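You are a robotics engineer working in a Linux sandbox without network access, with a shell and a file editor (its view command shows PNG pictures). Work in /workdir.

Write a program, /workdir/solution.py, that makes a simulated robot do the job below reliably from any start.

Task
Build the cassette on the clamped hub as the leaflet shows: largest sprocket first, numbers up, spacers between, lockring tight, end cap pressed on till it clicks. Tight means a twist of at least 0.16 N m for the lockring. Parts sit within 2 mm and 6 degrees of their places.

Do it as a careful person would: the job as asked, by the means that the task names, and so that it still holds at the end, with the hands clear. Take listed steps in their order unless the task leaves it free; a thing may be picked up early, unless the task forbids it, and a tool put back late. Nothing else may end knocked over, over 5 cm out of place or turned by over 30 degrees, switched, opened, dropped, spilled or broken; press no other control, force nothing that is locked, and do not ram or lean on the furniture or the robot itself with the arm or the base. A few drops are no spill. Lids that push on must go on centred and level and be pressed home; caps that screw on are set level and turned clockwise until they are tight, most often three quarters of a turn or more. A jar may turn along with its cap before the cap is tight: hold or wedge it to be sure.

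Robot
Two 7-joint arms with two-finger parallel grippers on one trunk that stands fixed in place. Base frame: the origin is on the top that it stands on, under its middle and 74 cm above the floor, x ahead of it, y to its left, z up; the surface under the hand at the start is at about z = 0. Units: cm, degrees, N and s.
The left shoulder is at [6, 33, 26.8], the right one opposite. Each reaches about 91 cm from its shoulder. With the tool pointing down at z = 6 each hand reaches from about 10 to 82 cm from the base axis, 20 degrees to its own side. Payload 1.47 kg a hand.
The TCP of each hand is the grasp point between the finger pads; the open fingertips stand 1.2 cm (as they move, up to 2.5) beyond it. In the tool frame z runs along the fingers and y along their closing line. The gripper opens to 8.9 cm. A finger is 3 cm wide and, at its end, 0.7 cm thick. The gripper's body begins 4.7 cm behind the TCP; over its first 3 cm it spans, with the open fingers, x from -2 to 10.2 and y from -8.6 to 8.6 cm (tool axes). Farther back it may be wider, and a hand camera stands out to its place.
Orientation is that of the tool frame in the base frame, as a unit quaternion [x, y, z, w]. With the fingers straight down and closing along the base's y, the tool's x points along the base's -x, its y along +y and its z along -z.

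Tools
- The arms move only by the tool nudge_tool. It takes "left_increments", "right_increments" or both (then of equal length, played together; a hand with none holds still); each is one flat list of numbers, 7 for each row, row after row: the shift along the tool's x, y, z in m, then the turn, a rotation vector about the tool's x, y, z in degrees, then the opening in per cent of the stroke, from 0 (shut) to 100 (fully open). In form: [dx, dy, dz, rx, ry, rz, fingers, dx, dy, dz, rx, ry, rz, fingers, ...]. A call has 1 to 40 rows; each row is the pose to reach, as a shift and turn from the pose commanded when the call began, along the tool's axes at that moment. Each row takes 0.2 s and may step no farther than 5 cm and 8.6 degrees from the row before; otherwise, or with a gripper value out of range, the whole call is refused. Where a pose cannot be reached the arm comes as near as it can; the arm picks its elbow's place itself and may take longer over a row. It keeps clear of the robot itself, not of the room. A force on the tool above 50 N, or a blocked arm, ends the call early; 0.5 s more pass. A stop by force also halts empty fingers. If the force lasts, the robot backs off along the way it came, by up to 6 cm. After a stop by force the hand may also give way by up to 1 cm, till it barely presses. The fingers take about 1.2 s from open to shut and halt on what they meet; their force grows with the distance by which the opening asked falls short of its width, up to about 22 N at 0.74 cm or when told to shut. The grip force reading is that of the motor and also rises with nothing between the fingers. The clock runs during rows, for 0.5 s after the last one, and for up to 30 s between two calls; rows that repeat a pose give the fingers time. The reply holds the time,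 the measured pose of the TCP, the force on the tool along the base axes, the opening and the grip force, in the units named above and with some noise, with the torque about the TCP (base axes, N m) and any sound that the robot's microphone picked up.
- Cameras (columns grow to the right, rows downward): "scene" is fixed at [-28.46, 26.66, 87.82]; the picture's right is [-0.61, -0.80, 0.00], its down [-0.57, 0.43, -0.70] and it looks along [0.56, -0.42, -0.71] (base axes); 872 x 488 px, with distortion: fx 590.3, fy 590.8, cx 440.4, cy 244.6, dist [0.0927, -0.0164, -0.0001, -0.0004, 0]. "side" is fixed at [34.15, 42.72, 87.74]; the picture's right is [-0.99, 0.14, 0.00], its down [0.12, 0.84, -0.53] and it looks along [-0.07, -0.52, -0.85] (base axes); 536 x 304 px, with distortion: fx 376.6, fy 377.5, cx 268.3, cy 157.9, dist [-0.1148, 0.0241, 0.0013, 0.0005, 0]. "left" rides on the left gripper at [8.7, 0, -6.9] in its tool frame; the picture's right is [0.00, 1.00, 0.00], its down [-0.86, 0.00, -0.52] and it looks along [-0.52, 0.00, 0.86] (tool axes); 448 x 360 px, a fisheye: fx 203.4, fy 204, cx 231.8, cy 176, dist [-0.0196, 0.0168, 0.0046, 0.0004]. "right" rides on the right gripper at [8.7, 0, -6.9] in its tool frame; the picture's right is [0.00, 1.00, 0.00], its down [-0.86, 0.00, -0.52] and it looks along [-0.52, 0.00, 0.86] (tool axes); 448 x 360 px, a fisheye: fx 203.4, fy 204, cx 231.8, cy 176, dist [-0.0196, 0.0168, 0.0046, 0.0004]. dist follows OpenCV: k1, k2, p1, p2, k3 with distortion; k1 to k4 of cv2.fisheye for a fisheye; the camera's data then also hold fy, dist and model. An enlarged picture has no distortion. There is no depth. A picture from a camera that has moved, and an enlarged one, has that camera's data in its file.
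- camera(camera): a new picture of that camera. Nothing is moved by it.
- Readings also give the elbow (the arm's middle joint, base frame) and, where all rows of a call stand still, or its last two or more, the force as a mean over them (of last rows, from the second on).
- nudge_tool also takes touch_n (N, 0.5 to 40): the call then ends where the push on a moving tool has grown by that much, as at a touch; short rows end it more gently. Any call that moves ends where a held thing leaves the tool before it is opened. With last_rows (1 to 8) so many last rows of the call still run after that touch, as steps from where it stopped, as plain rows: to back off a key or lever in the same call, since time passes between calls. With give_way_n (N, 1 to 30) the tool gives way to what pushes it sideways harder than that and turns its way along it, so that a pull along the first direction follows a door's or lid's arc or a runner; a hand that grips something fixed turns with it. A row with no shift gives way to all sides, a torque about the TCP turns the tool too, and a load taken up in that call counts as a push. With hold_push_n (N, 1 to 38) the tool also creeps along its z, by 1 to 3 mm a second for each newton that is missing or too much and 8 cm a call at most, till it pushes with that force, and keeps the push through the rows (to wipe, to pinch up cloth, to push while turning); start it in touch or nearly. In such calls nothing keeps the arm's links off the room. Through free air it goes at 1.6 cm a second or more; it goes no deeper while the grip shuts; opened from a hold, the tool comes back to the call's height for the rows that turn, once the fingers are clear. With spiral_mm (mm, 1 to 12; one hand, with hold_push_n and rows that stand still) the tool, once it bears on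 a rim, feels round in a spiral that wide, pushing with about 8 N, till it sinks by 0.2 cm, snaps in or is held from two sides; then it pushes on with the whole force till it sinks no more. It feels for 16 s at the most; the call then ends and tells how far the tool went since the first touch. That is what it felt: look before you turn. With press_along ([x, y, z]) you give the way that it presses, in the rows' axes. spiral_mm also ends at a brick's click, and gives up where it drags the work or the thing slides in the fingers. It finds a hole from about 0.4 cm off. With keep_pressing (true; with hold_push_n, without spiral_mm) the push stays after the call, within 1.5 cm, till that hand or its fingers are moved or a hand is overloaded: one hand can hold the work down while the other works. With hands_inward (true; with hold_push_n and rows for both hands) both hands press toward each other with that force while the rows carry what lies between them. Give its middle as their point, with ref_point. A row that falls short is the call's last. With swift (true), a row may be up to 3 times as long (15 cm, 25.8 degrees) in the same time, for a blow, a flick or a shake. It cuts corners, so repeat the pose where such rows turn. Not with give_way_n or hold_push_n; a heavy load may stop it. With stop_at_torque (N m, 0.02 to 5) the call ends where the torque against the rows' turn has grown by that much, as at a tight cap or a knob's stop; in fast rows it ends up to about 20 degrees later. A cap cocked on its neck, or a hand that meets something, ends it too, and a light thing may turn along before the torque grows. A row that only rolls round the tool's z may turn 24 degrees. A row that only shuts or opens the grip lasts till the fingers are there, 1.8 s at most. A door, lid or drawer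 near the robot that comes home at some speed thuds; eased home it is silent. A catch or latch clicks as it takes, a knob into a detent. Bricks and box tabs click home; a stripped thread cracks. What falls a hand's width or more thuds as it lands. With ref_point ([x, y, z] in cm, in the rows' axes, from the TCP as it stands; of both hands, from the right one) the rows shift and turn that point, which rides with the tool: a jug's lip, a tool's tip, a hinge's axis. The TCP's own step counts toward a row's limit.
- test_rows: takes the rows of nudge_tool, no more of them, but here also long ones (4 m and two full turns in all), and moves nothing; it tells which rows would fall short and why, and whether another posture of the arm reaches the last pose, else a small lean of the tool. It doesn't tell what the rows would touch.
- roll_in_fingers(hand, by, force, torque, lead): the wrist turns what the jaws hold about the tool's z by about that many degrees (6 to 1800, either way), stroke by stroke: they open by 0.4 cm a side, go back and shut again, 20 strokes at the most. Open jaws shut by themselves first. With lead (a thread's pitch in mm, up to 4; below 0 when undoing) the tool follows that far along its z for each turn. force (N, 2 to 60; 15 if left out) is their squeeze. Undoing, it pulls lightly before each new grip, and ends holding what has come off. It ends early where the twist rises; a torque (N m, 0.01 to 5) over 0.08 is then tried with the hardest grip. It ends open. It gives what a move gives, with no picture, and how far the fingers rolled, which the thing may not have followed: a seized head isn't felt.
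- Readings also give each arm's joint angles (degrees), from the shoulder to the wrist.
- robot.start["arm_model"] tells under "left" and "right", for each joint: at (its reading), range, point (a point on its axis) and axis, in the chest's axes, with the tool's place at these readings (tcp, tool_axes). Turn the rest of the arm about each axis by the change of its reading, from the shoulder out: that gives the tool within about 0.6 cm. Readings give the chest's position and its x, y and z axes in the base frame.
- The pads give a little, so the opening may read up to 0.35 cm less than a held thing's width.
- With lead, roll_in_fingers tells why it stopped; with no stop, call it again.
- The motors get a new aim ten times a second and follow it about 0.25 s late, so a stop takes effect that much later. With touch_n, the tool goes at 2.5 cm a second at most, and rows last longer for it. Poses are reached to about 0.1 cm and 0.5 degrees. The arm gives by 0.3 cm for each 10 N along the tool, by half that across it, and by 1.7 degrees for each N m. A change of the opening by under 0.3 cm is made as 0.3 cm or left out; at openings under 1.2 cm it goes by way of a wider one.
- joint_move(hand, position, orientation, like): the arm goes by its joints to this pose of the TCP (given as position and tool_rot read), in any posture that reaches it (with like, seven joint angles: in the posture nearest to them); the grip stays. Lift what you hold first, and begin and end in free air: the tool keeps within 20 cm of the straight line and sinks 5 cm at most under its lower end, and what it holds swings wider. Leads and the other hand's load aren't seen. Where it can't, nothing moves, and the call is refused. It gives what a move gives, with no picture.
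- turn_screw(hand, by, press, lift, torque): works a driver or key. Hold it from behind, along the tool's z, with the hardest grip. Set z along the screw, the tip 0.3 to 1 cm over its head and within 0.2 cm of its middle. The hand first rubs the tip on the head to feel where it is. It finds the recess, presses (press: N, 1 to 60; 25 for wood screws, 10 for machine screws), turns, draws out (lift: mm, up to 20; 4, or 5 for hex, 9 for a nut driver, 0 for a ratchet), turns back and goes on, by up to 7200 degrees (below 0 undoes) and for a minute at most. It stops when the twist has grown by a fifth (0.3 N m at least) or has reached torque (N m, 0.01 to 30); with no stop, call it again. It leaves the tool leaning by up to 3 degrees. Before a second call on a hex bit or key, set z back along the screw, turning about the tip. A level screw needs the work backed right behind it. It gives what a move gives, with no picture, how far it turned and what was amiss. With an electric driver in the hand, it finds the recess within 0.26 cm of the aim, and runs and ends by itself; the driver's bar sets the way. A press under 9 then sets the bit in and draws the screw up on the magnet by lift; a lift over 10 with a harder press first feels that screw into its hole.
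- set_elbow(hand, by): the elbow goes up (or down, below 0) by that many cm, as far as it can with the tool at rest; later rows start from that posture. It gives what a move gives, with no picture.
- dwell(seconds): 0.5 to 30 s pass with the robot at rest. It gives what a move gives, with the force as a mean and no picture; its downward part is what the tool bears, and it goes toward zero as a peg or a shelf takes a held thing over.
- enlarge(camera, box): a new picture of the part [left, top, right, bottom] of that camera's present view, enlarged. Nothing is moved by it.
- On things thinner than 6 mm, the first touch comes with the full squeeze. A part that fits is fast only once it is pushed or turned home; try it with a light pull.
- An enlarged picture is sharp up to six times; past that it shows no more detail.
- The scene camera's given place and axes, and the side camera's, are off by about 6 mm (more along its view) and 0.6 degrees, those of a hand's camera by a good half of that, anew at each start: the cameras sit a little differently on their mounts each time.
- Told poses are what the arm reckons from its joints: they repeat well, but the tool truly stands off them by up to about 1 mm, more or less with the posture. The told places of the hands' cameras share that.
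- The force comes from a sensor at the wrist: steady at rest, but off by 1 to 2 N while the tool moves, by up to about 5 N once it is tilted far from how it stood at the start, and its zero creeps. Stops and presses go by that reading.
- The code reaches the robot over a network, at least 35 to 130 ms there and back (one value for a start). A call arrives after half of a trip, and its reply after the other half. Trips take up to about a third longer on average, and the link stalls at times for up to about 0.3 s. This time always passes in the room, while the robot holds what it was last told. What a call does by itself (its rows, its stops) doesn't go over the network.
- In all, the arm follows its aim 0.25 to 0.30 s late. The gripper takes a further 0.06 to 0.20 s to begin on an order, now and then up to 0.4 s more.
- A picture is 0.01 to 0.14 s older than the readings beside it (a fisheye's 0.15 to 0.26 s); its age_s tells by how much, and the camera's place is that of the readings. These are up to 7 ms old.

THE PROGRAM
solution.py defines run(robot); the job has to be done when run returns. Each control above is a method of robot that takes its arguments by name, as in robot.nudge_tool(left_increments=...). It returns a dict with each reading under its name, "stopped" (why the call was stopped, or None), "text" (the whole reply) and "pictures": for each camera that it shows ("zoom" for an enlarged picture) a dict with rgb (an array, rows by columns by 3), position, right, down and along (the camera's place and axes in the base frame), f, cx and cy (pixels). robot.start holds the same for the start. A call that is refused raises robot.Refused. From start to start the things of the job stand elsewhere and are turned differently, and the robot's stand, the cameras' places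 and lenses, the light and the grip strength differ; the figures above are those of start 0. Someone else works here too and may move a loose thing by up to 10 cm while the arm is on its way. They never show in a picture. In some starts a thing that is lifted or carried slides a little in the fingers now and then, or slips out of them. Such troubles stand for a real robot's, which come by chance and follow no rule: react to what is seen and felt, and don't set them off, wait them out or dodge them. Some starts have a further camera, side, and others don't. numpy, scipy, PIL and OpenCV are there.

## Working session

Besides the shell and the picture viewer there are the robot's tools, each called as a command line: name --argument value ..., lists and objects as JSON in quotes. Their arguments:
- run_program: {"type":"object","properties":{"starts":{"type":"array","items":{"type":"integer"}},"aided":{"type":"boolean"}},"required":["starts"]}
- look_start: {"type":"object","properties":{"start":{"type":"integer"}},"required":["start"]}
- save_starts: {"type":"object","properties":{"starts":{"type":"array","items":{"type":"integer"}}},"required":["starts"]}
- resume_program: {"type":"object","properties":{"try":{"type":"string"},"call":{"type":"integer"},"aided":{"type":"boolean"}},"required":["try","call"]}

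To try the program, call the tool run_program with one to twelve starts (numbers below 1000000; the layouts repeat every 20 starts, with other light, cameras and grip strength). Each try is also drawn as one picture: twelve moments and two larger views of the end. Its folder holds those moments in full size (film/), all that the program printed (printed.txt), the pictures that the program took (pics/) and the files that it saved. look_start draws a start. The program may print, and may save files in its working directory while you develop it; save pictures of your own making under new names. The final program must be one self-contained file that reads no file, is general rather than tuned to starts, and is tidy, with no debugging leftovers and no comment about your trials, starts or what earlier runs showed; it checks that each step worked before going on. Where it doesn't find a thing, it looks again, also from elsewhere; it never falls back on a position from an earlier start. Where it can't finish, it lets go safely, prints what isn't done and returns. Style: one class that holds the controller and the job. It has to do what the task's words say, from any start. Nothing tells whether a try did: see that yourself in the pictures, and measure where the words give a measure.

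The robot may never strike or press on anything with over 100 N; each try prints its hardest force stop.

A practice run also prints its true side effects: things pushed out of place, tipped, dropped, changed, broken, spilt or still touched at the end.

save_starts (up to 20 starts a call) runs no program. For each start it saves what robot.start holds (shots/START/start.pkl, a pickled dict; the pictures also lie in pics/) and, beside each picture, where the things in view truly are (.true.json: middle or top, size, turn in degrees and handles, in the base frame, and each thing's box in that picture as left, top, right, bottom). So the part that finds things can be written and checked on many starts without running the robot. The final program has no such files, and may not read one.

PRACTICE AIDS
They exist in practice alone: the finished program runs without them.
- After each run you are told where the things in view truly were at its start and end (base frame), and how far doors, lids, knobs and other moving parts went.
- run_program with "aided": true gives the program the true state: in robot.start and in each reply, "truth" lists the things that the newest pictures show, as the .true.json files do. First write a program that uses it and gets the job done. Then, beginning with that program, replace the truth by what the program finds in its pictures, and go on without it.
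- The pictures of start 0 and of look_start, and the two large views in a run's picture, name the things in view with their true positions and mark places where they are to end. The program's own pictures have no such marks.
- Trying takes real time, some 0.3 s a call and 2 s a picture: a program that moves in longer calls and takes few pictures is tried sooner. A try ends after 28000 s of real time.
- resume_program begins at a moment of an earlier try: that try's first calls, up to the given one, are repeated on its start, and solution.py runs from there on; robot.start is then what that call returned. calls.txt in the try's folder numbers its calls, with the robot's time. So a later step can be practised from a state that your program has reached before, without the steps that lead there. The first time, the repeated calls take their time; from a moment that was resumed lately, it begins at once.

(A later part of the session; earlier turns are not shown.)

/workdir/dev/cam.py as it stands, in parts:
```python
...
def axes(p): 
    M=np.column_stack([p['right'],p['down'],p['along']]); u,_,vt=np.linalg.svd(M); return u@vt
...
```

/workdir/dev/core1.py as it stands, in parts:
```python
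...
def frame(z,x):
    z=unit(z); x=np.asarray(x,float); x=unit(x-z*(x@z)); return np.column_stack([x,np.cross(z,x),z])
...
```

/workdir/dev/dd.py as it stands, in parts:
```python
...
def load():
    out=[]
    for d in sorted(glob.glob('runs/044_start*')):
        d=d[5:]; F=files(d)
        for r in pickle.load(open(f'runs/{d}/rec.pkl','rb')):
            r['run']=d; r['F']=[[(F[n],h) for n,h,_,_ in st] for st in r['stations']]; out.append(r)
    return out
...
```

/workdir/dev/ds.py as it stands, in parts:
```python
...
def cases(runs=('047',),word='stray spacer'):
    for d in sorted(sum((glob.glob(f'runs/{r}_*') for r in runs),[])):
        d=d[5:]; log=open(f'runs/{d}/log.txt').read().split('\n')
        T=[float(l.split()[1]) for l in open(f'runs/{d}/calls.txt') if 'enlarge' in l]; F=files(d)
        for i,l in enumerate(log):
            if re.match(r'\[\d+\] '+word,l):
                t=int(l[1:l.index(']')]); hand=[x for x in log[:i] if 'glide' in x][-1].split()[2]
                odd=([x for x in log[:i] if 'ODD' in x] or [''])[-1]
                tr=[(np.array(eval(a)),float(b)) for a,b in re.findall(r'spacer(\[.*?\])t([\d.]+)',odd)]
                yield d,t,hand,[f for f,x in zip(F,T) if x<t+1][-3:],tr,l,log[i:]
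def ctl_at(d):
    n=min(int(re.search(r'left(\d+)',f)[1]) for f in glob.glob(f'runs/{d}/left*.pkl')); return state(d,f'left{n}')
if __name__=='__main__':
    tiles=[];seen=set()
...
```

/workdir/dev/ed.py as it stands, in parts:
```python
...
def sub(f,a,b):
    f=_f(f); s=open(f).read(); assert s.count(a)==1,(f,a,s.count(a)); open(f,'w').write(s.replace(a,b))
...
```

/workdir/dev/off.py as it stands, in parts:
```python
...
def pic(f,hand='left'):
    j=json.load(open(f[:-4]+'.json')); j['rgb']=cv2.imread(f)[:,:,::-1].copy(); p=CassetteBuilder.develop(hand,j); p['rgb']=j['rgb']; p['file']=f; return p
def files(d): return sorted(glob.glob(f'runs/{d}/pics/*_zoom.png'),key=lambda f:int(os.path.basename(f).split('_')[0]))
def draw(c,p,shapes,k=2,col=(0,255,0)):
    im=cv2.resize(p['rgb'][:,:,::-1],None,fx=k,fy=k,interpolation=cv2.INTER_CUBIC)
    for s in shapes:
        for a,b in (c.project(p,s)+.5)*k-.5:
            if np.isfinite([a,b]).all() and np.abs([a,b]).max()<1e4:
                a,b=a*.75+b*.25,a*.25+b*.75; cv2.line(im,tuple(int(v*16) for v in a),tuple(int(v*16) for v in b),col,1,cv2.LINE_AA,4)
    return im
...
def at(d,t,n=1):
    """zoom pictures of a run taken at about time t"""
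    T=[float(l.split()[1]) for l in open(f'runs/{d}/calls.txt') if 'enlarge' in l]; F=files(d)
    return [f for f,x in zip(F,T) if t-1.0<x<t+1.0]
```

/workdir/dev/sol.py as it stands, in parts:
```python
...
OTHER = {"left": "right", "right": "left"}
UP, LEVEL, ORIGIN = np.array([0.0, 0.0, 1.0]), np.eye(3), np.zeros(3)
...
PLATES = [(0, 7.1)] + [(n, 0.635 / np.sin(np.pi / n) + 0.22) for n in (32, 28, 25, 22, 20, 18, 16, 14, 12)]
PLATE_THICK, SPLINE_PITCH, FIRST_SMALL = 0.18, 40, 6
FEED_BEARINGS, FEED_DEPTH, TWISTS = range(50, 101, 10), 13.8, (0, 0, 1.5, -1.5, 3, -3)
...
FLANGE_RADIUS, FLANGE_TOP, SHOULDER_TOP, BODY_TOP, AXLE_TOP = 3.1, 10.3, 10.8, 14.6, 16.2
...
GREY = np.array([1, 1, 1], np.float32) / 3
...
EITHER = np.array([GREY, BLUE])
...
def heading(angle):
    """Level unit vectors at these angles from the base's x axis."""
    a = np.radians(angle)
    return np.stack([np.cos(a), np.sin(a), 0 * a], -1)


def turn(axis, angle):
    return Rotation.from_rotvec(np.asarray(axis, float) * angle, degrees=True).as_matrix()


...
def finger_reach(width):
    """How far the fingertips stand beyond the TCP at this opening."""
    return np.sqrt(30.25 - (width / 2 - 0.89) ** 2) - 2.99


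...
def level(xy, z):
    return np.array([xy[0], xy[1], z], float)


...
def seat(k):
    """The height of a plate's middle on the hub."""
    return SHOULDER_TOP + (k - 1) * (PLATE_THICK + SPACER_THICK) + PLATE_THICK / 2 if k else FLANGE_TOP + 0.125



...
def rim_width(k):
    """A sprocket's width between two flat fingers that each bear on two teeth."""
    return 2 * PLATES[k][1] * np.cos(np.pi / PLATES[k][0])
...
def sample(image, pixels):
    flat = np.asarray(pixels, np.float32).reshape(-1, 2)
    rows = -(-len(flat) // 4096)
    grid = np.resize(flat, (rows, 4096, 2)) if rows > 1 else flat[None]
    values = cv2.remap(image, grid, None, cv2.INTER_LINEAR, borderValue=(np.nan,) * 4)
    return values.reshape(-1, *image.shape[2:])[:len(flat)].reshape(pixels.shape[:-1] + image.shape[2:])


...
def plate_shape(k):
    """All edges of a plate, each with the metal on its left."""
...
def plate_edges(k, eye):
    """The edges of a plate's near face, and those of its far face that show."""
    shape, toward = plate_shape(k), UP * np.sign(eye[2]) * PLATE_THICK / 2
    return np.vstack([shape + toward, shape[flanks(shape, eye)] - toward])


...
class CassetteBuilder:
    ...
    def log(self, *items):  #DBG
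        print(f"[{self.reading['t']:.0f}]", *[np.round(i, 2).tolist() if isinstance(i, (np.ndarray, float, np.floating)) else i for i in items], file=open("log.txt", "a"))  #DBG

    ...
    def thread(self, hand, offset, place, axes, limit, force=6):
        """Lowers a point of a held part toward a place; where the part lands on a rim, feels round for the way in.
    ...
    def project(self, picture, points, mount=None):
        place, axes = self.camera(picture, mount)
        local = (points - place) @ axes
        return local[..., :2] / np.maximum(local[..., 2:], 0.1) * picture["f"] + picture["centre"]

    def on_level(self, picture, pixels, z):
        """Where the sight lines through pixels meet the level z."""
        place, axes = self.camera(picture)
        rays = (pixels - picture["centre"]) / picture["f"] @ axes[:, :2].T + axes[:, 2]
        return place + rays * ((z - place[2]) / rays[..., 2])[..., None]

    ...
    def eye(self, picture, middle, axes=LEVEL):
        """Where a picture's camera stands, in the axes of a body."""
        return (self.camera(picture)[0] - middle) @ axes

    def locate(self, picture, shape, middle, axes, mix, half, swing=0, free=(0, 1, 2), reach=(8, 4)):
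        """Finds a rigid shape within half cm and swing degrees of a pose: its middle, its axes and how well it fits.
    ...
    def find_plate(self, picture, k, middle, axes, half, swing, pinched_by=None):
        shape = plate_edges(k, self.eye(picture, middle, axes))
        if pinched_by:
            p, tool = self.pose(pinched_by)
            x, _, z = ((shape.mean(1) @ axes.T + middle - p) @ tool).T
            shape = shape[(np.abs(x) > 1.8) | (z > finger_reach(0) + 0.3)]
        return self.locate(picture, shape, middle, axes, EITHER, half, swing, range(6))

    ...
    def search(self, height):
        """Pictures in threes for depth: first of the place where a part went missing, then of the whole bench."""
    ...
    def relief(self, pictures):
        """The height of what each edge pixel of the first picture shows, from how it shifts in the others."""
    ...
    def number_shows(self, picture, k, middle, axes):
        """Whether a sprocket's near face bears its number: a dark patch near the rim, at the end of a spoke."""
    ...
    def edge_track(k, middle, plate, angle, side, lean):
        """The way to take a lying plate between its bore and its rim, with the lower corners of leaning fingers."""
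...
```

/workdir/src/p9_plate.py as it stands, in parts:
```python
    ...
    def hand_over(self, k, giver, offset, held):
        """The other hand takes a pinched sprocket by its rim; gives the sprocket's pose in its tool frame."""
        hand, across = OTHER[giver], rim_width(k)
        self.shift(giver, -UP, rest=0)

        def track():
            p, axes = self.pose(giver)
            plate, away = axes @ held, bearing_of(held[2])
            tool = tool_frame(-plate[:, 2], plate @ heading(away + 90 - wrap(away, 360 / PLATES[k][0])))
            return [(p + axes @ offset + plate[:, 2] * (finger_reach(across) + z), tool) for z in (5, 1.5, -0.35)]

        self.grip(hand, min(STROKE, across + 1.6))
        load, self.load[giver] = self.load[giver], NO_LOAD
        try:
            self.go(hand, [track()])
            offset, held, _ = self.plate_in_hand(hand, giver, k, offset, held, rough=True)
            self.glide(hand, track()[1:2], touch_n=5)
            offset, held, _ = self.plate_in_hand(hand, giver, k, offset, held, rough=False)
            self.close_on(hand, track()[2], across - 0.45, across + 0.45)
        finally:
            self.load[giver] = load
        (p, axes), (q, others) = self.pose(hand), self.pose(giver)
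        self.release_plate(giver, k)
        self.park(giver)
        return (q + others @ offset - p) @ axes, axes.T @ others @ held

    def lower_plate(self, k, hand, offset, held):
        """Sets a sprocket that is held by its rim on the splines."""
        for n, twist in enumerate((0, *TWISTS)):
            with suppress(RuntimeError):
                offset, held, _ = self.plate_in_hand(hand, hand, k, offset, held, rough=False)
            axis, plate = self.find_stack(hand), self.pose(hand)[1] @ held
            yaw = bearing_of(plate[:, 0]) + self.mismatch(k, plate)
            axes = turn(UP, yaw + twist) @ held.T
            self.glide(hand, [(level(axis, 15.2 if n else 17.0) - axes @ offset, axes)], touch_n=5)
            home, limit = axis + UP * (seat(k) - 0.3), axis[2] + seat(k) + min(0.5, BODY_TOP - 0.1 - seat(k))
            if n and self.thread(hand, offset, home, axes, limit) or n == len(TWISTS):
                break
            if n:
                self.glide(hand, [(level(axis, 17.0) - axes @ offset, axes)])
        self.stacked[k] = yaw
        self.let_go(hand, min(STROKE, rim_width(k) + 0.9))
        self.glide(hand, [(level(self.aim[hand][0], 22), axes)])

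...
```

```bash
cd /workdir/dev; cat ed.py; cat ../emb.sh; cat ../lg.sh; ls ../runs/046_start265 ../runs/047_start286 | head -40 | tr '\n' ' '; cat > /tmp/e1.py <<'E'
from ed import *
sub('p9_plate.py','''        """The other hand takes a pinched sprocket by its rim; gives the sprocket's pose in its tool frame."""
        hand, across = OTHER[giver], rim_width(k)
''','''        """The other hand takes a pinched sprocket by its rim; gives the sprocket's pose in its tool frame.

        The fingertips go as far past it as still lets it reach the splines.
        """
        hand, across, depth = OTHER[giver], rim_width(k), np.clip(BODY_TOP - seat(k), 0.35, 1.0)
''')
sub('p9_plate.py','for z in (5, 1.5, -0.35)]','for z in (5, 1.5, -depth)]')
sub('p9_plate.py','''            home, limit = axis + UP * (seat(k) - 0.3), axis[2] + seat(k) + min(0.5, BODY_TOP - 0.1 - seat(k))
            if n and self.thread(hand, offset, home, axes, limit) or n == len(TWISTS):
''','''            rest = seat(k) + max(0, finger_reach(rim_width(k)) - offset[2] - 0.35)
            limit = axis[2] + np.clip(BODY_TOP - 0.1, rest + 0.13, rest + 0.5)
            if n and self.thread(hand, offset, axis + UP * (rest - 0.3), axes, limit) or n == len(TWISTS):
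''')
E
python3 /tmp/e1.py 2>&1 || PYTHONPATH=. python3 /tmp/e1.py
```

```text
def _f(f): return '/workdir/src/'+f+('' if f.endswith('.py') else '.py')
def sub(f,a,b):
    f=_f(f); s=open(f).read(); assert s.count(a)==1,(f,a,s.count(a)); open(f,'w').write(s.replace(a,b))
def between(f,a,b,new):
    f=_f(f); s=open(f).read(); i=s.index(a); j=s.index(b,i+1) if b else len(s); open(f,'w').write(s[:i]+new+s[j:])
#!/bin/bash
# emb.sh run name -> dev/state.py, prints the call number
python3 - "$@" <<'P'
import sys,pickle,base64
d,n=sys.argv[1:3]; b=open(f'runs/{d}/{n}.pkl','rb').read(); s=pickle.loads(b)
open('dev/state.py','w').write(f"\nimport base64,pickle\nSTATE={base64.b64encode(b)!r}\ndef restore(robot):\n    s=pickle.loads(base64.b64decode(STATE)); first=s.pop('first'); now=robot.start\n    class R:\n        def __getattr__(_,k): return first if k=='start' else getattr(robot,k)\n    c=CassetteBuilder(R()); c.__dict__.update(s); c.reading=now if 'left_position' in now else s['last']; return c\n")
L=[l.split() for l in open(f'runs/{d}/calls.txt')]
print([l for l in L if abs(float(l[1])-s['last']['t'])<.16])
P
#!/bin/bash
# compact log of a run: lg.sh dir [from-regex] [lines]
sed -n "/${2:-.}/,\$p" runs/$1/log.txt | grep -v '] jm' | awk '!/glide/ || /stopped|sound|reach/' | sed -E "s/np.float64//g; s/, \[[0-9.]+, [0-9.]+, 0\.[23]\]\)/)/g; s/stopped in row ([0-9]+) .*/STOP\1/; s/sprocket //g" | cut -c1-${4:-210} | head -${3:-70}
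../runs/046_start265: calls.txt film film.png left10.pkl left11.pkl left12.pkl left13.pkl left14.pkl left15.pkl left16.pkl left17.pkl left18.pkl left19.pkl left20.pkl left7.pkl left8.pkl left9.pkl log.txt pics printed.txt solution.py  ../runs/047_start286: calls.txt film film.png left18.pkl left19.pkl left20.pkl log.txt pics printed.txt solution.py Traceback (most recent call last):
  File "/tmp/e1.py", line 1, in <module>
    from ed import *
ModuleNotFoundError: No module named 'ed'
```

```bash
cd /workdir; grep -c "finger_reach(rim_width" src/p9_plate.py; cat dev/ly.py; grep -h -m2 -B6 'lying' runs/047_start286/log.txt | grep -v glide | cut -c1-220; ls runs/045* -d
```

```text
1
import re,glob,sys,numpy as np
for d in sorted(sum((glob.glob(f'/workdir/runs/{a}_*') for a in sys.argv[1:]),[])):
    L=open(d+'/log.txt').read().replace('np.float64','').split('\n')
    for i,l in enumerate(L):
        m=re.match(r'\[(\d+)\] lying (\d) (\w+) \(\(?([\d.]+)\)?, (-?1), (\d+)\) (\[.*?\]) ([\d.]+) ([\d.]+) (\w+) ([\d.]+)',l)
        if not m: continue
        out=[];res='ok'
        for x in L[i+1:i+9]:
            g=re.search(r'glide \w+ \[.*?\] err (\[.*?\]) w ([\d.]+) F (\[.*?\]) (\w*)',x)
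            if g and len(out)<5: out.append(f"{eval(g[1])[2]:.1f}/{float(g[2]):.1f}/{eval(g[3])[2]:.0f}"+('!' if g[4] else ''))
            if 'TROUBLE' in x: res=x.split()[-4:]; res=' '.join(res); break
        print(d[-3:],m[1],'k'+m[2],'ln'+m[6],m[7].replace(' ',''),'t%.0f'%float(m[8]),m[9],'cr%.0f'%float(m[11]),' '.join(out[1:]),res)
[172] jm left [25.55, 46.69, 44.29] [-35.0, -40.0, 0.0, 115.0, 0.0, 105.0, 120.0] dq 0.8 None
[178] jm right [46.49, 5.51, 18.94] [-4.55, 26.32, 48.02, 101.09, 1.26, 59.78, -49.46] dq 0.29 None
[182] jm right [47.42, 6.07, 10.04] [-16.78, 51.65, 60.46, 100.88, -9.18, 52.9, -100.76] dq 1.18 None
[186] lying 1 right (np.float64(365.625), -1, 40) [46.6, 13.59, 1.01] 7.63 0.77 True 0.0 19.12
--
[223] number 1 [-0.07999999821186066, -0.03999999910593033, -0.019999999552965164, -0.03999999910593033, 0.17000000178813934, -0.009999999776482582, -0.30000001192092896, -0.41999998688697815, -0.10000000149011612]
[223] send {'left': 141, 'right': 141}
[226] jm left [47.42, 6.07, 9.99] [72.25, 58.57, -57.33, 75.8, 27.89, 100.94, 153.92] dq 1.83 None
[230] lying 1 left (np.float64(365.625), -1, 40) [46.71, 13.5, 1.02] 7.71 0.67 True 0.0 19.39
runs/045_start244
runs/045_start246
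runs/045_start247
runs/045_start249
runs/045_start251
runs/045_start254
```

```bash
cd /workdir; cat > dev/lc.py <<'E'
from ds import *
def work(d):
    out=[]; L=open(f'runs/{d}/log.txt').read().replace('np.float64','').split('\n')
    T=[float(l.split()[1]) for l in open(f'runs/{d}/calls.txt') if 'enlarge' in l]; F=files(d)
    tm=lambda l:int(l[1:l.index(']')])
    hand_at=lambda i:[x for x in L[:i] if 'glide' in x][-1].split()[2]
    upto=lambda t:[f for f,x in zip(F,T) if x<t+1]
    for i,l in enumerate(L):
        m=re.match(r'\[(\d+)\] lying (\d) (\w+) \(\(?([\d.]+)\)?, (-?1), (\d+)\) (\[.*?\]) ([\d.]+) ([\d.]+) (\w+) ([\d.]+)',l)
        if not m: continue
        c=ctl_at(d); c.log=lambda *a:None; t,k,hand=int(m[1]),int(m[2]),m[3]; hold=(float(m[4]),int(m[5]),int(m[6])); mid=np.array(eval(m[7])); tilt=float(m[8])
        j=max(n for n in range(i) if re.match(r'\[\d+\] stray \d',L[n])); sp=[pic(f,hand_at(j)) for f in upto(tm(L[j]))[-3:]]
        rel=c.relief(sp); r,cc=np.nonzero(np.isfinite(rel)); cloud=c.on_level(sp[0],np.c_[cc,r],rel[r,cc])
        fs=upto(t); s=[n for n in range(j,i) if '] send' in L[n]][-1]
        ov=pic(fs[-2],hand_at(s)); cl=pic(fs[-1],hand)
        best=max((c.locate(ov,plate_edges(k,c.eye(ov,mid,a)),mid,a,EITHER,.2,180,range(6),(4,2)) for a in [turn(heading(b),tilt) for b in range(0,360,45 if tilt>6 else 180)]),key=share_of)
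        res='ok'
        for x in L[i+1:i+9]:
            if 'TROUBLE' in x: res=' '.join(x.split()[-4:]); break
        odd=([x for x in L[:i] if 'ODD' in x] or [''])[-1]
        tr=[(np.linalg.norm(np.array(eval(a))-mid),float(b)) for a,b in re.findall(r'(\[[-\d.,]+\])t([\d.]+)',odd)]
        out.append(dict(d=d,t=t,k=k,hand=hand,hold=hold,mid=mid,fit=best,cloud=cloud.astype(np.float32),res=res,ov=(fs[-2],hand_at(s)),cl=(fs[-1],hand),true=min(tr)[1] if tr else None,search=[p['file'] for p in sp]))
    return out
if __name__=='__main__':
    from multiprocessing import Pool
    ds=[d[5:] for d in sorted(glob.glob('runs/04[57]_*'))]
    pickle.dump(sum(Pool(2).map(work,ds,1),[]),open('dev/lc.pkl','wb'))
E
cd dev; time OMP_NUM_THREADS=1 python3 lc.py 2>&1 | tail -5
```

```text
real	2m33.826s
user	4m52.564s
sys	0m8.393s
```

```bash
cd /workdir; cat > dev/t50.py <<'E'
from ds import *
C=pickle.load(open('dev/lc.pkl','rb'))
def snag(cloud,p,axes,w):
    x,y,z=np.abs((cloud-p)@axes*[1,1,0]).T[:2].tolist()+[((cloud-p)@axes)[:,2]]
    x,y=np.array(x),np.array(y); behind=finger_reach(w)-z
    return ((x<1.7)&(y>w/2-.3)&(y<w/2+1.0)&(behind>.3)).sum(), ((x<1.7)&(y>w/2-.3)&(y<w/2+1.0)&(behind>.7)).sum()
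for s in C:
    c=ctl_at(s['d']); k=s['k']; mid,pl,sh=s['fit']; R=PLATES[k][1]
    loc=(s['cloud']-mid)@pl; keep=(np.linalg.norm(loc,axis=1)<R+6)&~((np.abs(loc[:,2])<.8)&(np.hypot(*loc[:,:2].T)<R+.3)); cl=s['cloud'][keep]
    D=[]
    c.log=lambda *a: D.append(a[2].max()) if a[0]=='number' else None
    if k:
        for key in ('ov','cl'):
            p=pic(*s[key]); m,a,_=c.find_plate(p,k,mid,pl,.3,2); c.number_shows(p,k,m,a)
    # the held angle is relative to a plate frame that may differ: use the logged grasp
    L=open(f"runs/{s['d']}/log.txt").read().split('\n'); i=[n for n,l in enumerate(L) if l.startswith(f"[{s['t']}] lying")][0]
    g=[re.search(r'glide \w+ (\[.*?\])',l) for l in L[i+1:i+3]]
    n=None
    if g[1]:
        gp=np.array(eval(g[1][1])); A=np.arange(0,360,2.); tr=[c.edge_track(k,mid,pl,a,*s['hold'][1:])[2] for a in A]
        b=np.argmin([np.linalg.norm(t[0]-gp) for t in tr]); n=snag(cl,*tr[b],R-.8); alln=np.array([snag(cl,*t,R-.8)[0] for t in tr[::8]])
        print(s['d'][-3:],s['t'],'k',k,len(cl),'sh %.2f'%sh,'snag',np.array(n),'min/med',alln.min(),int(np.median(alln)),s['res'][-14:],'| true',s['true'],np.array(D))
E
cd dev; python3 t50.py
```

```text
244 338 k 0 16521 sh 0.81 snag [28 23] min/med 13 40 ok | true 15.0 []
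244 456 k 1 18557 sh 0.78 snag [0 0] min/med 0 38 ok | true 162.0 [-0.01  0.01]
246 121 k 0 14522 sh 0.86 snag [7 1] min/med 0 14 ok | true 11.0 []
246 239 k 1 18070 sh 0.84 snag [21 12] min/med 0 39 ok | true 4.0 [0.19 0.12]
247 126 k 0 18693 sh 0.97 snag [5 2] min/med 0 20  lost its part | true 1.0 []
247 171 k 0 18838 sh 0.97 snag [8 1] min/med 0 9  lost its part | true 2.0 []
247 223 k 0 16515 sh 0.96 snag [26  6] min/med 0 16  lost its part | true 3.0 []
247 270 k 0 17044 sh 0.94 snag [17  6] min/med 4 31 ok | true 12.0 []
247 392 k 1 16671 sh 0.87 snag [14 14] min/med 2 39 ok | true 10.0 [0.16 0.13]
249 115 k 0 13865 sh 0.71 snag [36 28] min/med 1 15 ok | true 169.0 []
249 230 k 1 18476 sh 0.66 snag [9 9] min/med 2 32 ok | true 16.0 [ 0.16 -0.02]
254 129 k 0 19788 sh 0.68 snag [10 10] min/med 6 65 ok | true 25.0 []
254 240 k 1 12184 sh 0.45 snag [37 35] min/med 0 26 ok | true 124.0 [-0.  0.]
276 113 k 0 12201 sh 0.72 snag [0 0] min/med 0 5 ok | true 144.0 []
276 194 k 0 22243 sh 0.89 snag [3 3] min/med 0 104 ok | true 154.0 []
276 246 k 0 22016 sh 0.90 snag [226 137] min/med 0 15 ay to the part | true 175.0 []
276 289 k 0 21710 sh 0.90 snag [204 142] min/med 0 32  lost its part | true 175.0 []
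276 339 k 0 21972 sh 0.91 snag [204 161] min/med 3 63  lost its part | true 175.0 []
277 208 k 0 12294 sh 0.80 snag [42 16] min/med 1 10 ok | true 26.0 []
277 1016 k 5 10348 sh 0.55 snag [52 17] min/med 32 82  lost its part | true 9.0 [0.05 0.04]
277 1088 k 5 11286 sh 0.67 snag [150  54] min/med 4 80  lost its part | true 9.0 [0.   0.11]
277 1141 k 5 9907 sh 0.65 snag [379 352] min/med 66 138 ay to the part | true 9.0 [0.01 0.2 ]
277 1194 k 5 8782 sh 0.67 snag [248 203] min/med 9 69 ay to the part | true 9.0 [0.   0.13]
277 1268 k 5 12501 sh 0.68 snag [160 111] min/med 19 195 ay to the part | true 9.0 [0.   0.06]
278 184 k 1 18914 sh 0.63 snag [12  3] min/med 7 64 ok | true 159.0 [-0.   -0.03]
278 237 k 1 15347 sh 0.81 snag [59 58] min/med 6 54  lost its part | true 165.0 [-0.    0.07]
278 282 k 1 17186 sh 0.78 snag [13  9] min/med 0 17 ok | true 165.0 [-0.   -0.01]
278 443 k 2 8624 sh 0.88 snag [58 24] min/med 0 17 something else | true 3.0 [0.17 0.16]
278 490 k 2 8929 sh 0.88 snag [3 2] min/med 0 16 ok | true 0.0 [0.21 0.15]
279 128 k 0 15919 sh 0.93 snag [0 0] min/med 0 3  lost its part | true 27.0 []
279 178 k 0 17762 sh 0.91 snag [2 0] min/med 0 8 ok | true 5.0 []
280 136 k 0 16392 sh 0.94 snag [24  2] min/med 1 32 ok | true 164.0 []
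281 260 k 1 16121 sh 0.21 snag [13 13] min/med 0 56 ok | true 26.0 [ 0.08 -0.  ]
281 1049 k 7 10362 sh 0.74 snag [90 82] min/med 11 133 ok | true 169.0 [0.  0.1]
283 120 k 0 19422 sh 0.84 snag [6 3] min/med 7 33 ok | true 25.0 []
283 664 k 4 11755 sh 0.57 snag [0 0] min/med 0 20 ok | true 152.0 [-0.01 -0.01]
283 1060 k 6 10568 sh 0.76 snag [25  0] min/med 0 1  lost its part | true 0.0 [0.34 0.16]
283 1108 k 6 9801 sh 0.77 snag [10  0] min/med 0 2  lost its part | true 0.0 [0.3  0.18]
283 1155 k 6 9545 sh 0.74 snag [12  0] min/med 0 0 ok | true 0.0 [0.31 0.06]
284 132 k 0 17525 sh 0.93 snag [1 0] min/med 2 15 ok | true 25.0 []
284 1278 k 6 7748 sh 0.57 snag [10  6] min/med 0 12 ok | true 138.0 [ 0.   -0.05]
284 1354 k 6 9027 sh 0.74 snag [397 352] min/med 11 21 ay to the part | true 9.0 [0.12 0.24]
284 1405 k 6 9091 sh 0.74 snag [263 258] min/med 3 26 ay to the part | true 9.0 [ 0.08 -0.03]
284 1452 k 6 9036 sh 0.76 snag [387 327] min/med 1 16 ay to the part | true 9.0 [-0.    0.17]
285 318 k 0 14349 sh 0.67 snag [24  9] min/med 10 35 ok | true 166.0 []
286 186 k 1 19271 sh 0.66 snag [176 143] min/med 11 144 ay to the part | true 8.0 [0.15 0.16]
286 230 k 1 19685 sh 0.65 snag [174  78] min/med 5 161 ay to the part | true 8.0 [0.17 0.15]
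286 275 k 1 18113 sh 0.62 snag [330 228] min/med 12 251 ay to the part | true 8.0 [0.2  0.12]
286 320 k 1 18342 sh 0.67 snag [235 156] min/med 30 181  lost its part | true 8.0 [0.02 0.12]
286 373 k 1 19411 sh 0.65 snag [29 21] min/med 14 170  lost its part | true 5.0 [0.17 0.18]
287 174 k 1 16342 sh 0.88 snag [5 5] min/med 5 31 ok | true 10.0 [0.16 0.14]
287 748 k 3 12008 sh 0.55 snag [0 0] min/med 0 24 ok | true 128.0 [-0. -0.]
287 810 k 3 11018 sh 0.72 snag [25 14] min/med 8 46 ok | true 173.0 [-0.01 -0.01]
```

```bash
cd /workdir; cat > dev/t51.py <<'E'
from ds import *
C=pickle.load(open('dev/lc.pkl','rb')); T=[]
for s in C:
    if (s['d'][-3:],s['t']) in (('277',1088),('284',1452),('286',320),('281',260)):
        c=ctl_at(s['d']); p=pic(*s['ov']); mid,pl,_=s['fit']
        T.append(cv2.resize(draw(c,p,[plate_shape(s['k'])[::2]@pl.T+mid],2),(380,380),interpolation=cv2.INTER_AREA))
cv2.imwrite('v/a.png',np.hstack(T))
E
cd dev; python3 t51.py
```

```text
(no output)
```

View /workdir/v/a.png

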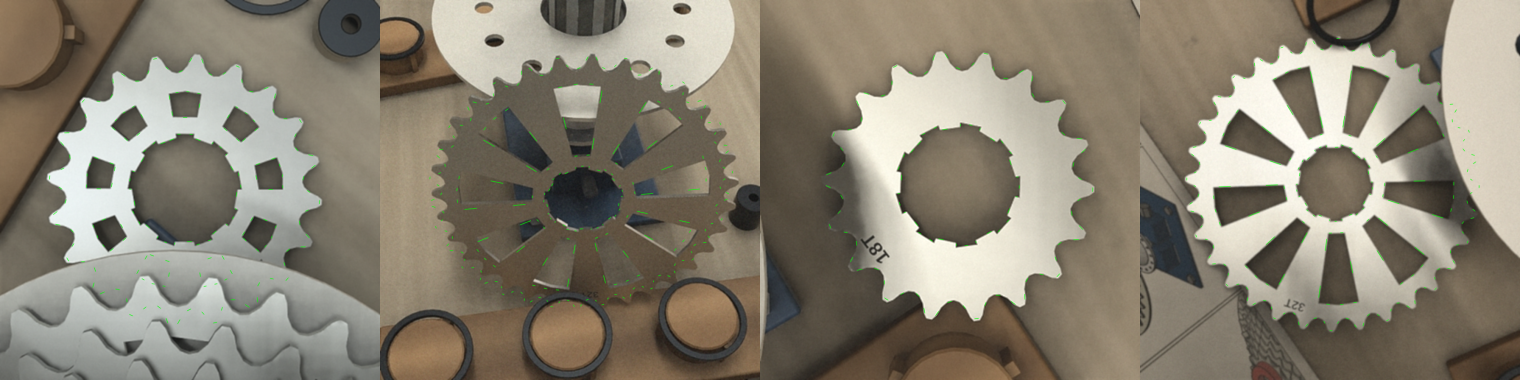

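```bash
cd /workdir; cat > dev/t52.py <<'E'
from ds import *
C=pickle.load(open('dev/lc.pkl','rb'))
def num(c,picture,k,middle,axes):
    radius = max(PLATES[k][1] - 0.92, 1.93)
    angles = np.arange(20, 360, SPLINE_PITCH)[:, None] + np.degrees(np.linspace(-0.7, 0.7, 36) / radius)
    band = np.multiply.outer(radius + np.linspace(-0.1, 0.1, 5), heading(angles))
    tones = sample(picture["tone"], c.project(picture, middle + (band + UP * PLATE_THICK / 2) @ axes.T)) @ GREY
    tones=np.nan_to_num(tones).reshape(-1,36)
    ink=cv2.morphologyEx(tones,cv2.MORPH_BLACKHAT,np.ones((1,11),np.uint8)).reshape(5,9,36).mean(0)
    parts=ink[:,8:29].reshape(9,3,7).mean(2)
    v=parts.min(1); v2=np.sort(parts,1)[:,1]
    return v.max()-np.median(v), v2.max()-np.median(v2)
for s in C:
    k=s['k']
    if not k: continue
    c=ctl_at(s['d']); mid,pl,sh=s['fit']; R=PLATES[k][1]; D=[]
    for key in ('ov','cl'):
        p=pic(*s[key]); m,a,h=c.find_plate(p,k,mid,pl,.3,2); D.append((*num(c,p,k,m,a),h))
    L=open(f"runs/{s['d']}/log.txt").read().split('\n'); i=[n for n,l in enumerate(L) if l.startswith(f"[{s['t']}] lying")][0]
    nx=[l for l in L[i:] if 'in hand' in l or 'TROUBLE' in l][0]
    if 'in hand' in nx:
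        p=pic(at(s['d'],int(nx[1:nx.index(']')])+.3)[0],s['hand']); m=level(c.hub,23)
        m,a,h=c.locate(p,plate_edges(k,c.eye(p,m)),m,LEVEL,EITHER,.8,180,range(6),(8,4)); m,a,h=c.find_plate(p,k,m,a,.05,0); D.append((*num(c,p,k,m,a),h))
    print(s['d'][-3:],s['t'],'k',k,'UP  ' if s['true']<90 else 'down',*[np.array(x) for x in D])
E
cd dev; python3 t52.py
```

```text
244 456 k 1 down [0.   0.01 0.84] [0.02 0.06 0.7 ] [0.01 0.01 0.72]
246 239 k 1 UP   [0.15 0.15 0.86] [0.09 0.1  0.69] [0.01 0.02 0.69]
247 392 k 1 UP   [0.15 0.15 0.89] [0.12 0.13 0.72] [0.05 0.05 0.7 ]
249 230 k 1 UP   [0.1  0.11 0.76] [0.   0.04 0.48] [0.   0.01 0.61]
254 240 k 1 down [0.   0.   0.56] [0.   0.01 0.6 ] [0.   0.   0.67]
277 1016 k 5 UP   [0.   0.02 0.57] [0.15 0.2  0.64]
277 1088 k 5 UP   [0.01 0.03 0.7 ] [0.15 0.2  0.63]
277 1141 k 5 UP   [0.01 0.04 0.68] [0.17 0.2  0.66]
277 1194 k 5 UP   [0.01 0.01 0.71] [0.16 0.18 0.66]
277 1268 k 5 UP   [0.   0.02 0.71] [0.01 0.01 0.52]
278 184 k 1 down [0.   0.   0.65] [0.03 0.04 0.6 ]
278 237 k 1 down [0.01 0.01 0.81] [0.01 0.03 0.74]
278 282 k 1 down [0.   0.   0.79] [0.01 0.07 0.74] [0.01 0.04 0.61]
278 443 k 2 UP   [0.17 0.18 0.86] [0.13 0.14 0.66]
278 490 k 2 UP   [0.18 0.19 0.91] [0.19 0.19 0.67] [0.11 0.13 0.56]
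281 260 k 1 UP   [0.04 0.06 0.65] [0.01 0.02 0.5 ] [0.06 0.06 0.73]
281 1049 k 7 down [0.   0.   0.74] [0.01 0.02 0.52] [0.   0.03 0.52]
283 542 k 4 down [0.   0.01 0.65] [0.   0.01 0.38]
283 584 k 4 down [0.   0.01 0.65] [0.01 0.13 0.24]
283 623 k 4 down [0.02 0.03 0.65] [0.04 0.07 0.19]
283 664 k 4 down [0.01 0.06 0.65] [0.   0.02 0.4 ] [0.01 0.01 0.45]
283 1060 k 6 UP   [0.26 0.27 0.76] [0.21 0.22 0.61]
283 1108 k 6 UP   [0.25 0.26 0.76] [0.2  0.22 0.54]
283 1155 k 6 UP   [0.25 0.26 0.74] [0.2  0.22 0.59] [0.08 0.14 0.53]
284 1278 k 6 down [0.   0.   0.58] [0.   0.01 0.57] [0.01 0.05 0.47]
284 1354 k 6 UP   [0.24 0.27 0.71] [0.22 0.24 0.45]
284 1405 k 6 UP   [0.24 0.27 0.73] [0.01 0.02 0.31]
284 1452 k 6 UP   [0.22 0.26 0.74] [0.22 0.26 0.48]
284 1500 k 6 UP   [0.25 0.27 0.77] [0.01 0.01 0.3 ]
286 186 k 1 UP   [0.11 0.11 0.64] [0.15 0.15 0.76]
286 230 k 1 UP   [0.11 0.12 0.66] [0.08 0.08 0.67]
286 275 k 1 UP   [0.11 0.12 0.63] [0.06 0.08 0.45]
286 320 k 1 UP   [0.1  0.11 0.67] [0.07 0.08 0.43]
286 373 k 1 UP   [0.1  0.21 0.66] [0.01 0.59 0.72]
287 174 k 1 UP   [0.14 0.14 0.89] [0.11 0.12 0.71] [0.04 0.04 0.7 ]
287 748 k 3 down [0.  0.  0.6] [0.01 0.07 0.58]
287 810 k 3 down [0.   0.   0.71] [0.   0.   0.59] [0.01 0.01 0.58]
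```

```bash
cd /workdir; cat > dev/t53.py <<'E'
from ds import *
for d,t,hand,fs,tr,l,rest in cases():
    c=ctl_at(d); got=np.array(eval(l[l.index(' [')+1:l.rindex(']')+1])); sh=float(l.split()[-1])
    if sh<.6: continue
    nx=[re.sub(r'\[.*?\] ','',x)[:60] for x in rest[1:60] if re.search('TROUBLE|in hand|stray spacer|] take',x)]
    err=min([np.linalg.norm(got-x) for x,_ in tr] or [99])
    print(d[-3:],t,(got-c.hub).round(1),'t%.0f'%float(l.split()[-2]),sh,'err %.1f'%err,'|',' | '.join(x.replace('spacer ','').replace('TROUBLE ','!') for x in nx if not x.startswith('take'))[:80])
E
cd dev; python3 t53.py
```

```text
277 747 [-6.6 12.   2.6] t20 0.8500000238418579 err 0.2 | in hand slide 0.78 | in hand 4 slide 0.65 | in hand 4 slide 0.59
278 611 [  1.4 -11.1   1.8] t56 0.699999988079071 err 19.3 | !2 the is not where it was seen | in hand slide 0.91
278 749 [-8.1 16.9  0.7] t19 0.8999999761581421 err 0.3 | !3 the is not where it was seen | !3 the pegged is not where it was seen | in ha
278 1015 [  0.2 -32.3  -0.3] t105 0.7400000095367432 err 40.3 | !5 neither arm can get to its work | !5 the pegged is not where it was seen | st
278 1092 [ -6.9 -32.2   1. ] t66 0.75 err 41.6 | !5 neither arm can get to its work | !5 the pegged is not where it was seen | !5
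279 348 [ 3.4 11.5  3.1] t19 0.6499999761581421 err 26.3 | !1 the is not where it was seen | in hand slide 0.91
279 568 [  2.6 -15.1   0.5] t15 0.8299999833106995 err 0.4 | !3 the right hand has lost its part | in hand slide 0.85 | in hand slide 0.86 | 
279 828 [  4.5 -16.    0.7] t6 0.7300000190734863 err 0.6 | !3 the does not go home | in hand slide 0.82 | in hand slide 0.83 | in hand slid
279 982 [  9.5 -14.1   1.6] t51 0.9800000190734863 err 5.6 | !3 the does not go home | in hand slide 0.85 | in hand slide 0.78 | in hand slid
280 359 [-13.9 -11.5   2.4] t35 0.6000000238418579 err 99.0 | !1 the is not where it was seen | in hand slide 0.91
281 450 [ -8.6 -12.4   2.1] t11 0.6100000143051147 err 99.0 | !2 the is not where it was seen | in hand slide 0.89
281 1238 [ -3.1 -32.5   0.6] t65 0.699999988079071 err 36.9 | !7 neither arm can get to its work | in hand slide 0.9
283 345 [-6.3 16.   0.8] t22 0.9700000286102295 err 0.1 | !2 the fingers met something on their way to t | in hand slide 0.91
283 1439 [-6.4 16.4  1. ] t16 0.800000011920929 err 0.2 | !8 the fingers closed on something else | stray 22.21 0.3100000023841858 | stray
283 1504 [-4.6 17.3 -0.2] t2 0.8100000023841858 err 0.4 | !8 the fingers met something on their way to t | !8 the pegged is not where it w
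283 1591 [-4.6 17.2 -0.2] t2 0.8799999952316284 err 0.5 | !8 the fingers met something on their way to t | stray 3.88 0.5799999833106995 |
283 1643 [-4.7 17.3 -0.1] t2 0.8600000143051147 err 0.4 | !8 the fingers met something on their way to t | !8 the pegged is not where it w
284 510 [-9.6 16.9  0.2] t0 0.9599999785423279 err 0.2 | !3 the fingers met something on their way to t | in hand slide 0.93
285 734 [  1.3 -11.9   2.2] t3 0.6000000238418579 err 17.2 | in hand slide 0.67 | in hand slide 0.77 | in hand slide 0.72 | !4 the right hand
285 913 [ -4.7 -12.    2.2] t3 0.6600000262260437 err 18.5 | !4 the does not go home | in hand slide 0.65 | in hand slide 0.62 | !4 the left 
285 1064 [-3.9 13.2  2.3] t3 0.6800000071525574 err 17.9 | !4 the does not go home | in hand slide 0.7 | in hand slide 0.76 | in hand slide
285 1234 [-3.6 12.8  2.4] t47 0.6499999761581421 err 17.4 | !4 the does not go home
287 615 [-12.9  -4.3   1.4] t28 0.8199999928474426 err 0.3 | !2 the is not where it was seen | in hand slide 0.85
287 1653 [-8.  32.2  1. ] t66 0.6600000262260437 err 36.9 | !8 neither arm can get to its work | stray 23.44 0.30000001192092896 | stray 4.6
287 1884 [ -3.2 -32.2   1.1] t65 0.6299999952316284 err 29.5 | !8 neither arm can get to its work | !8 the pegged is not where it was seen | st
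287 1944 [-9.4 32.3 -0.2] t106 0.6700000166893005 err 36.9 | !8 neither arm can get to its work
```

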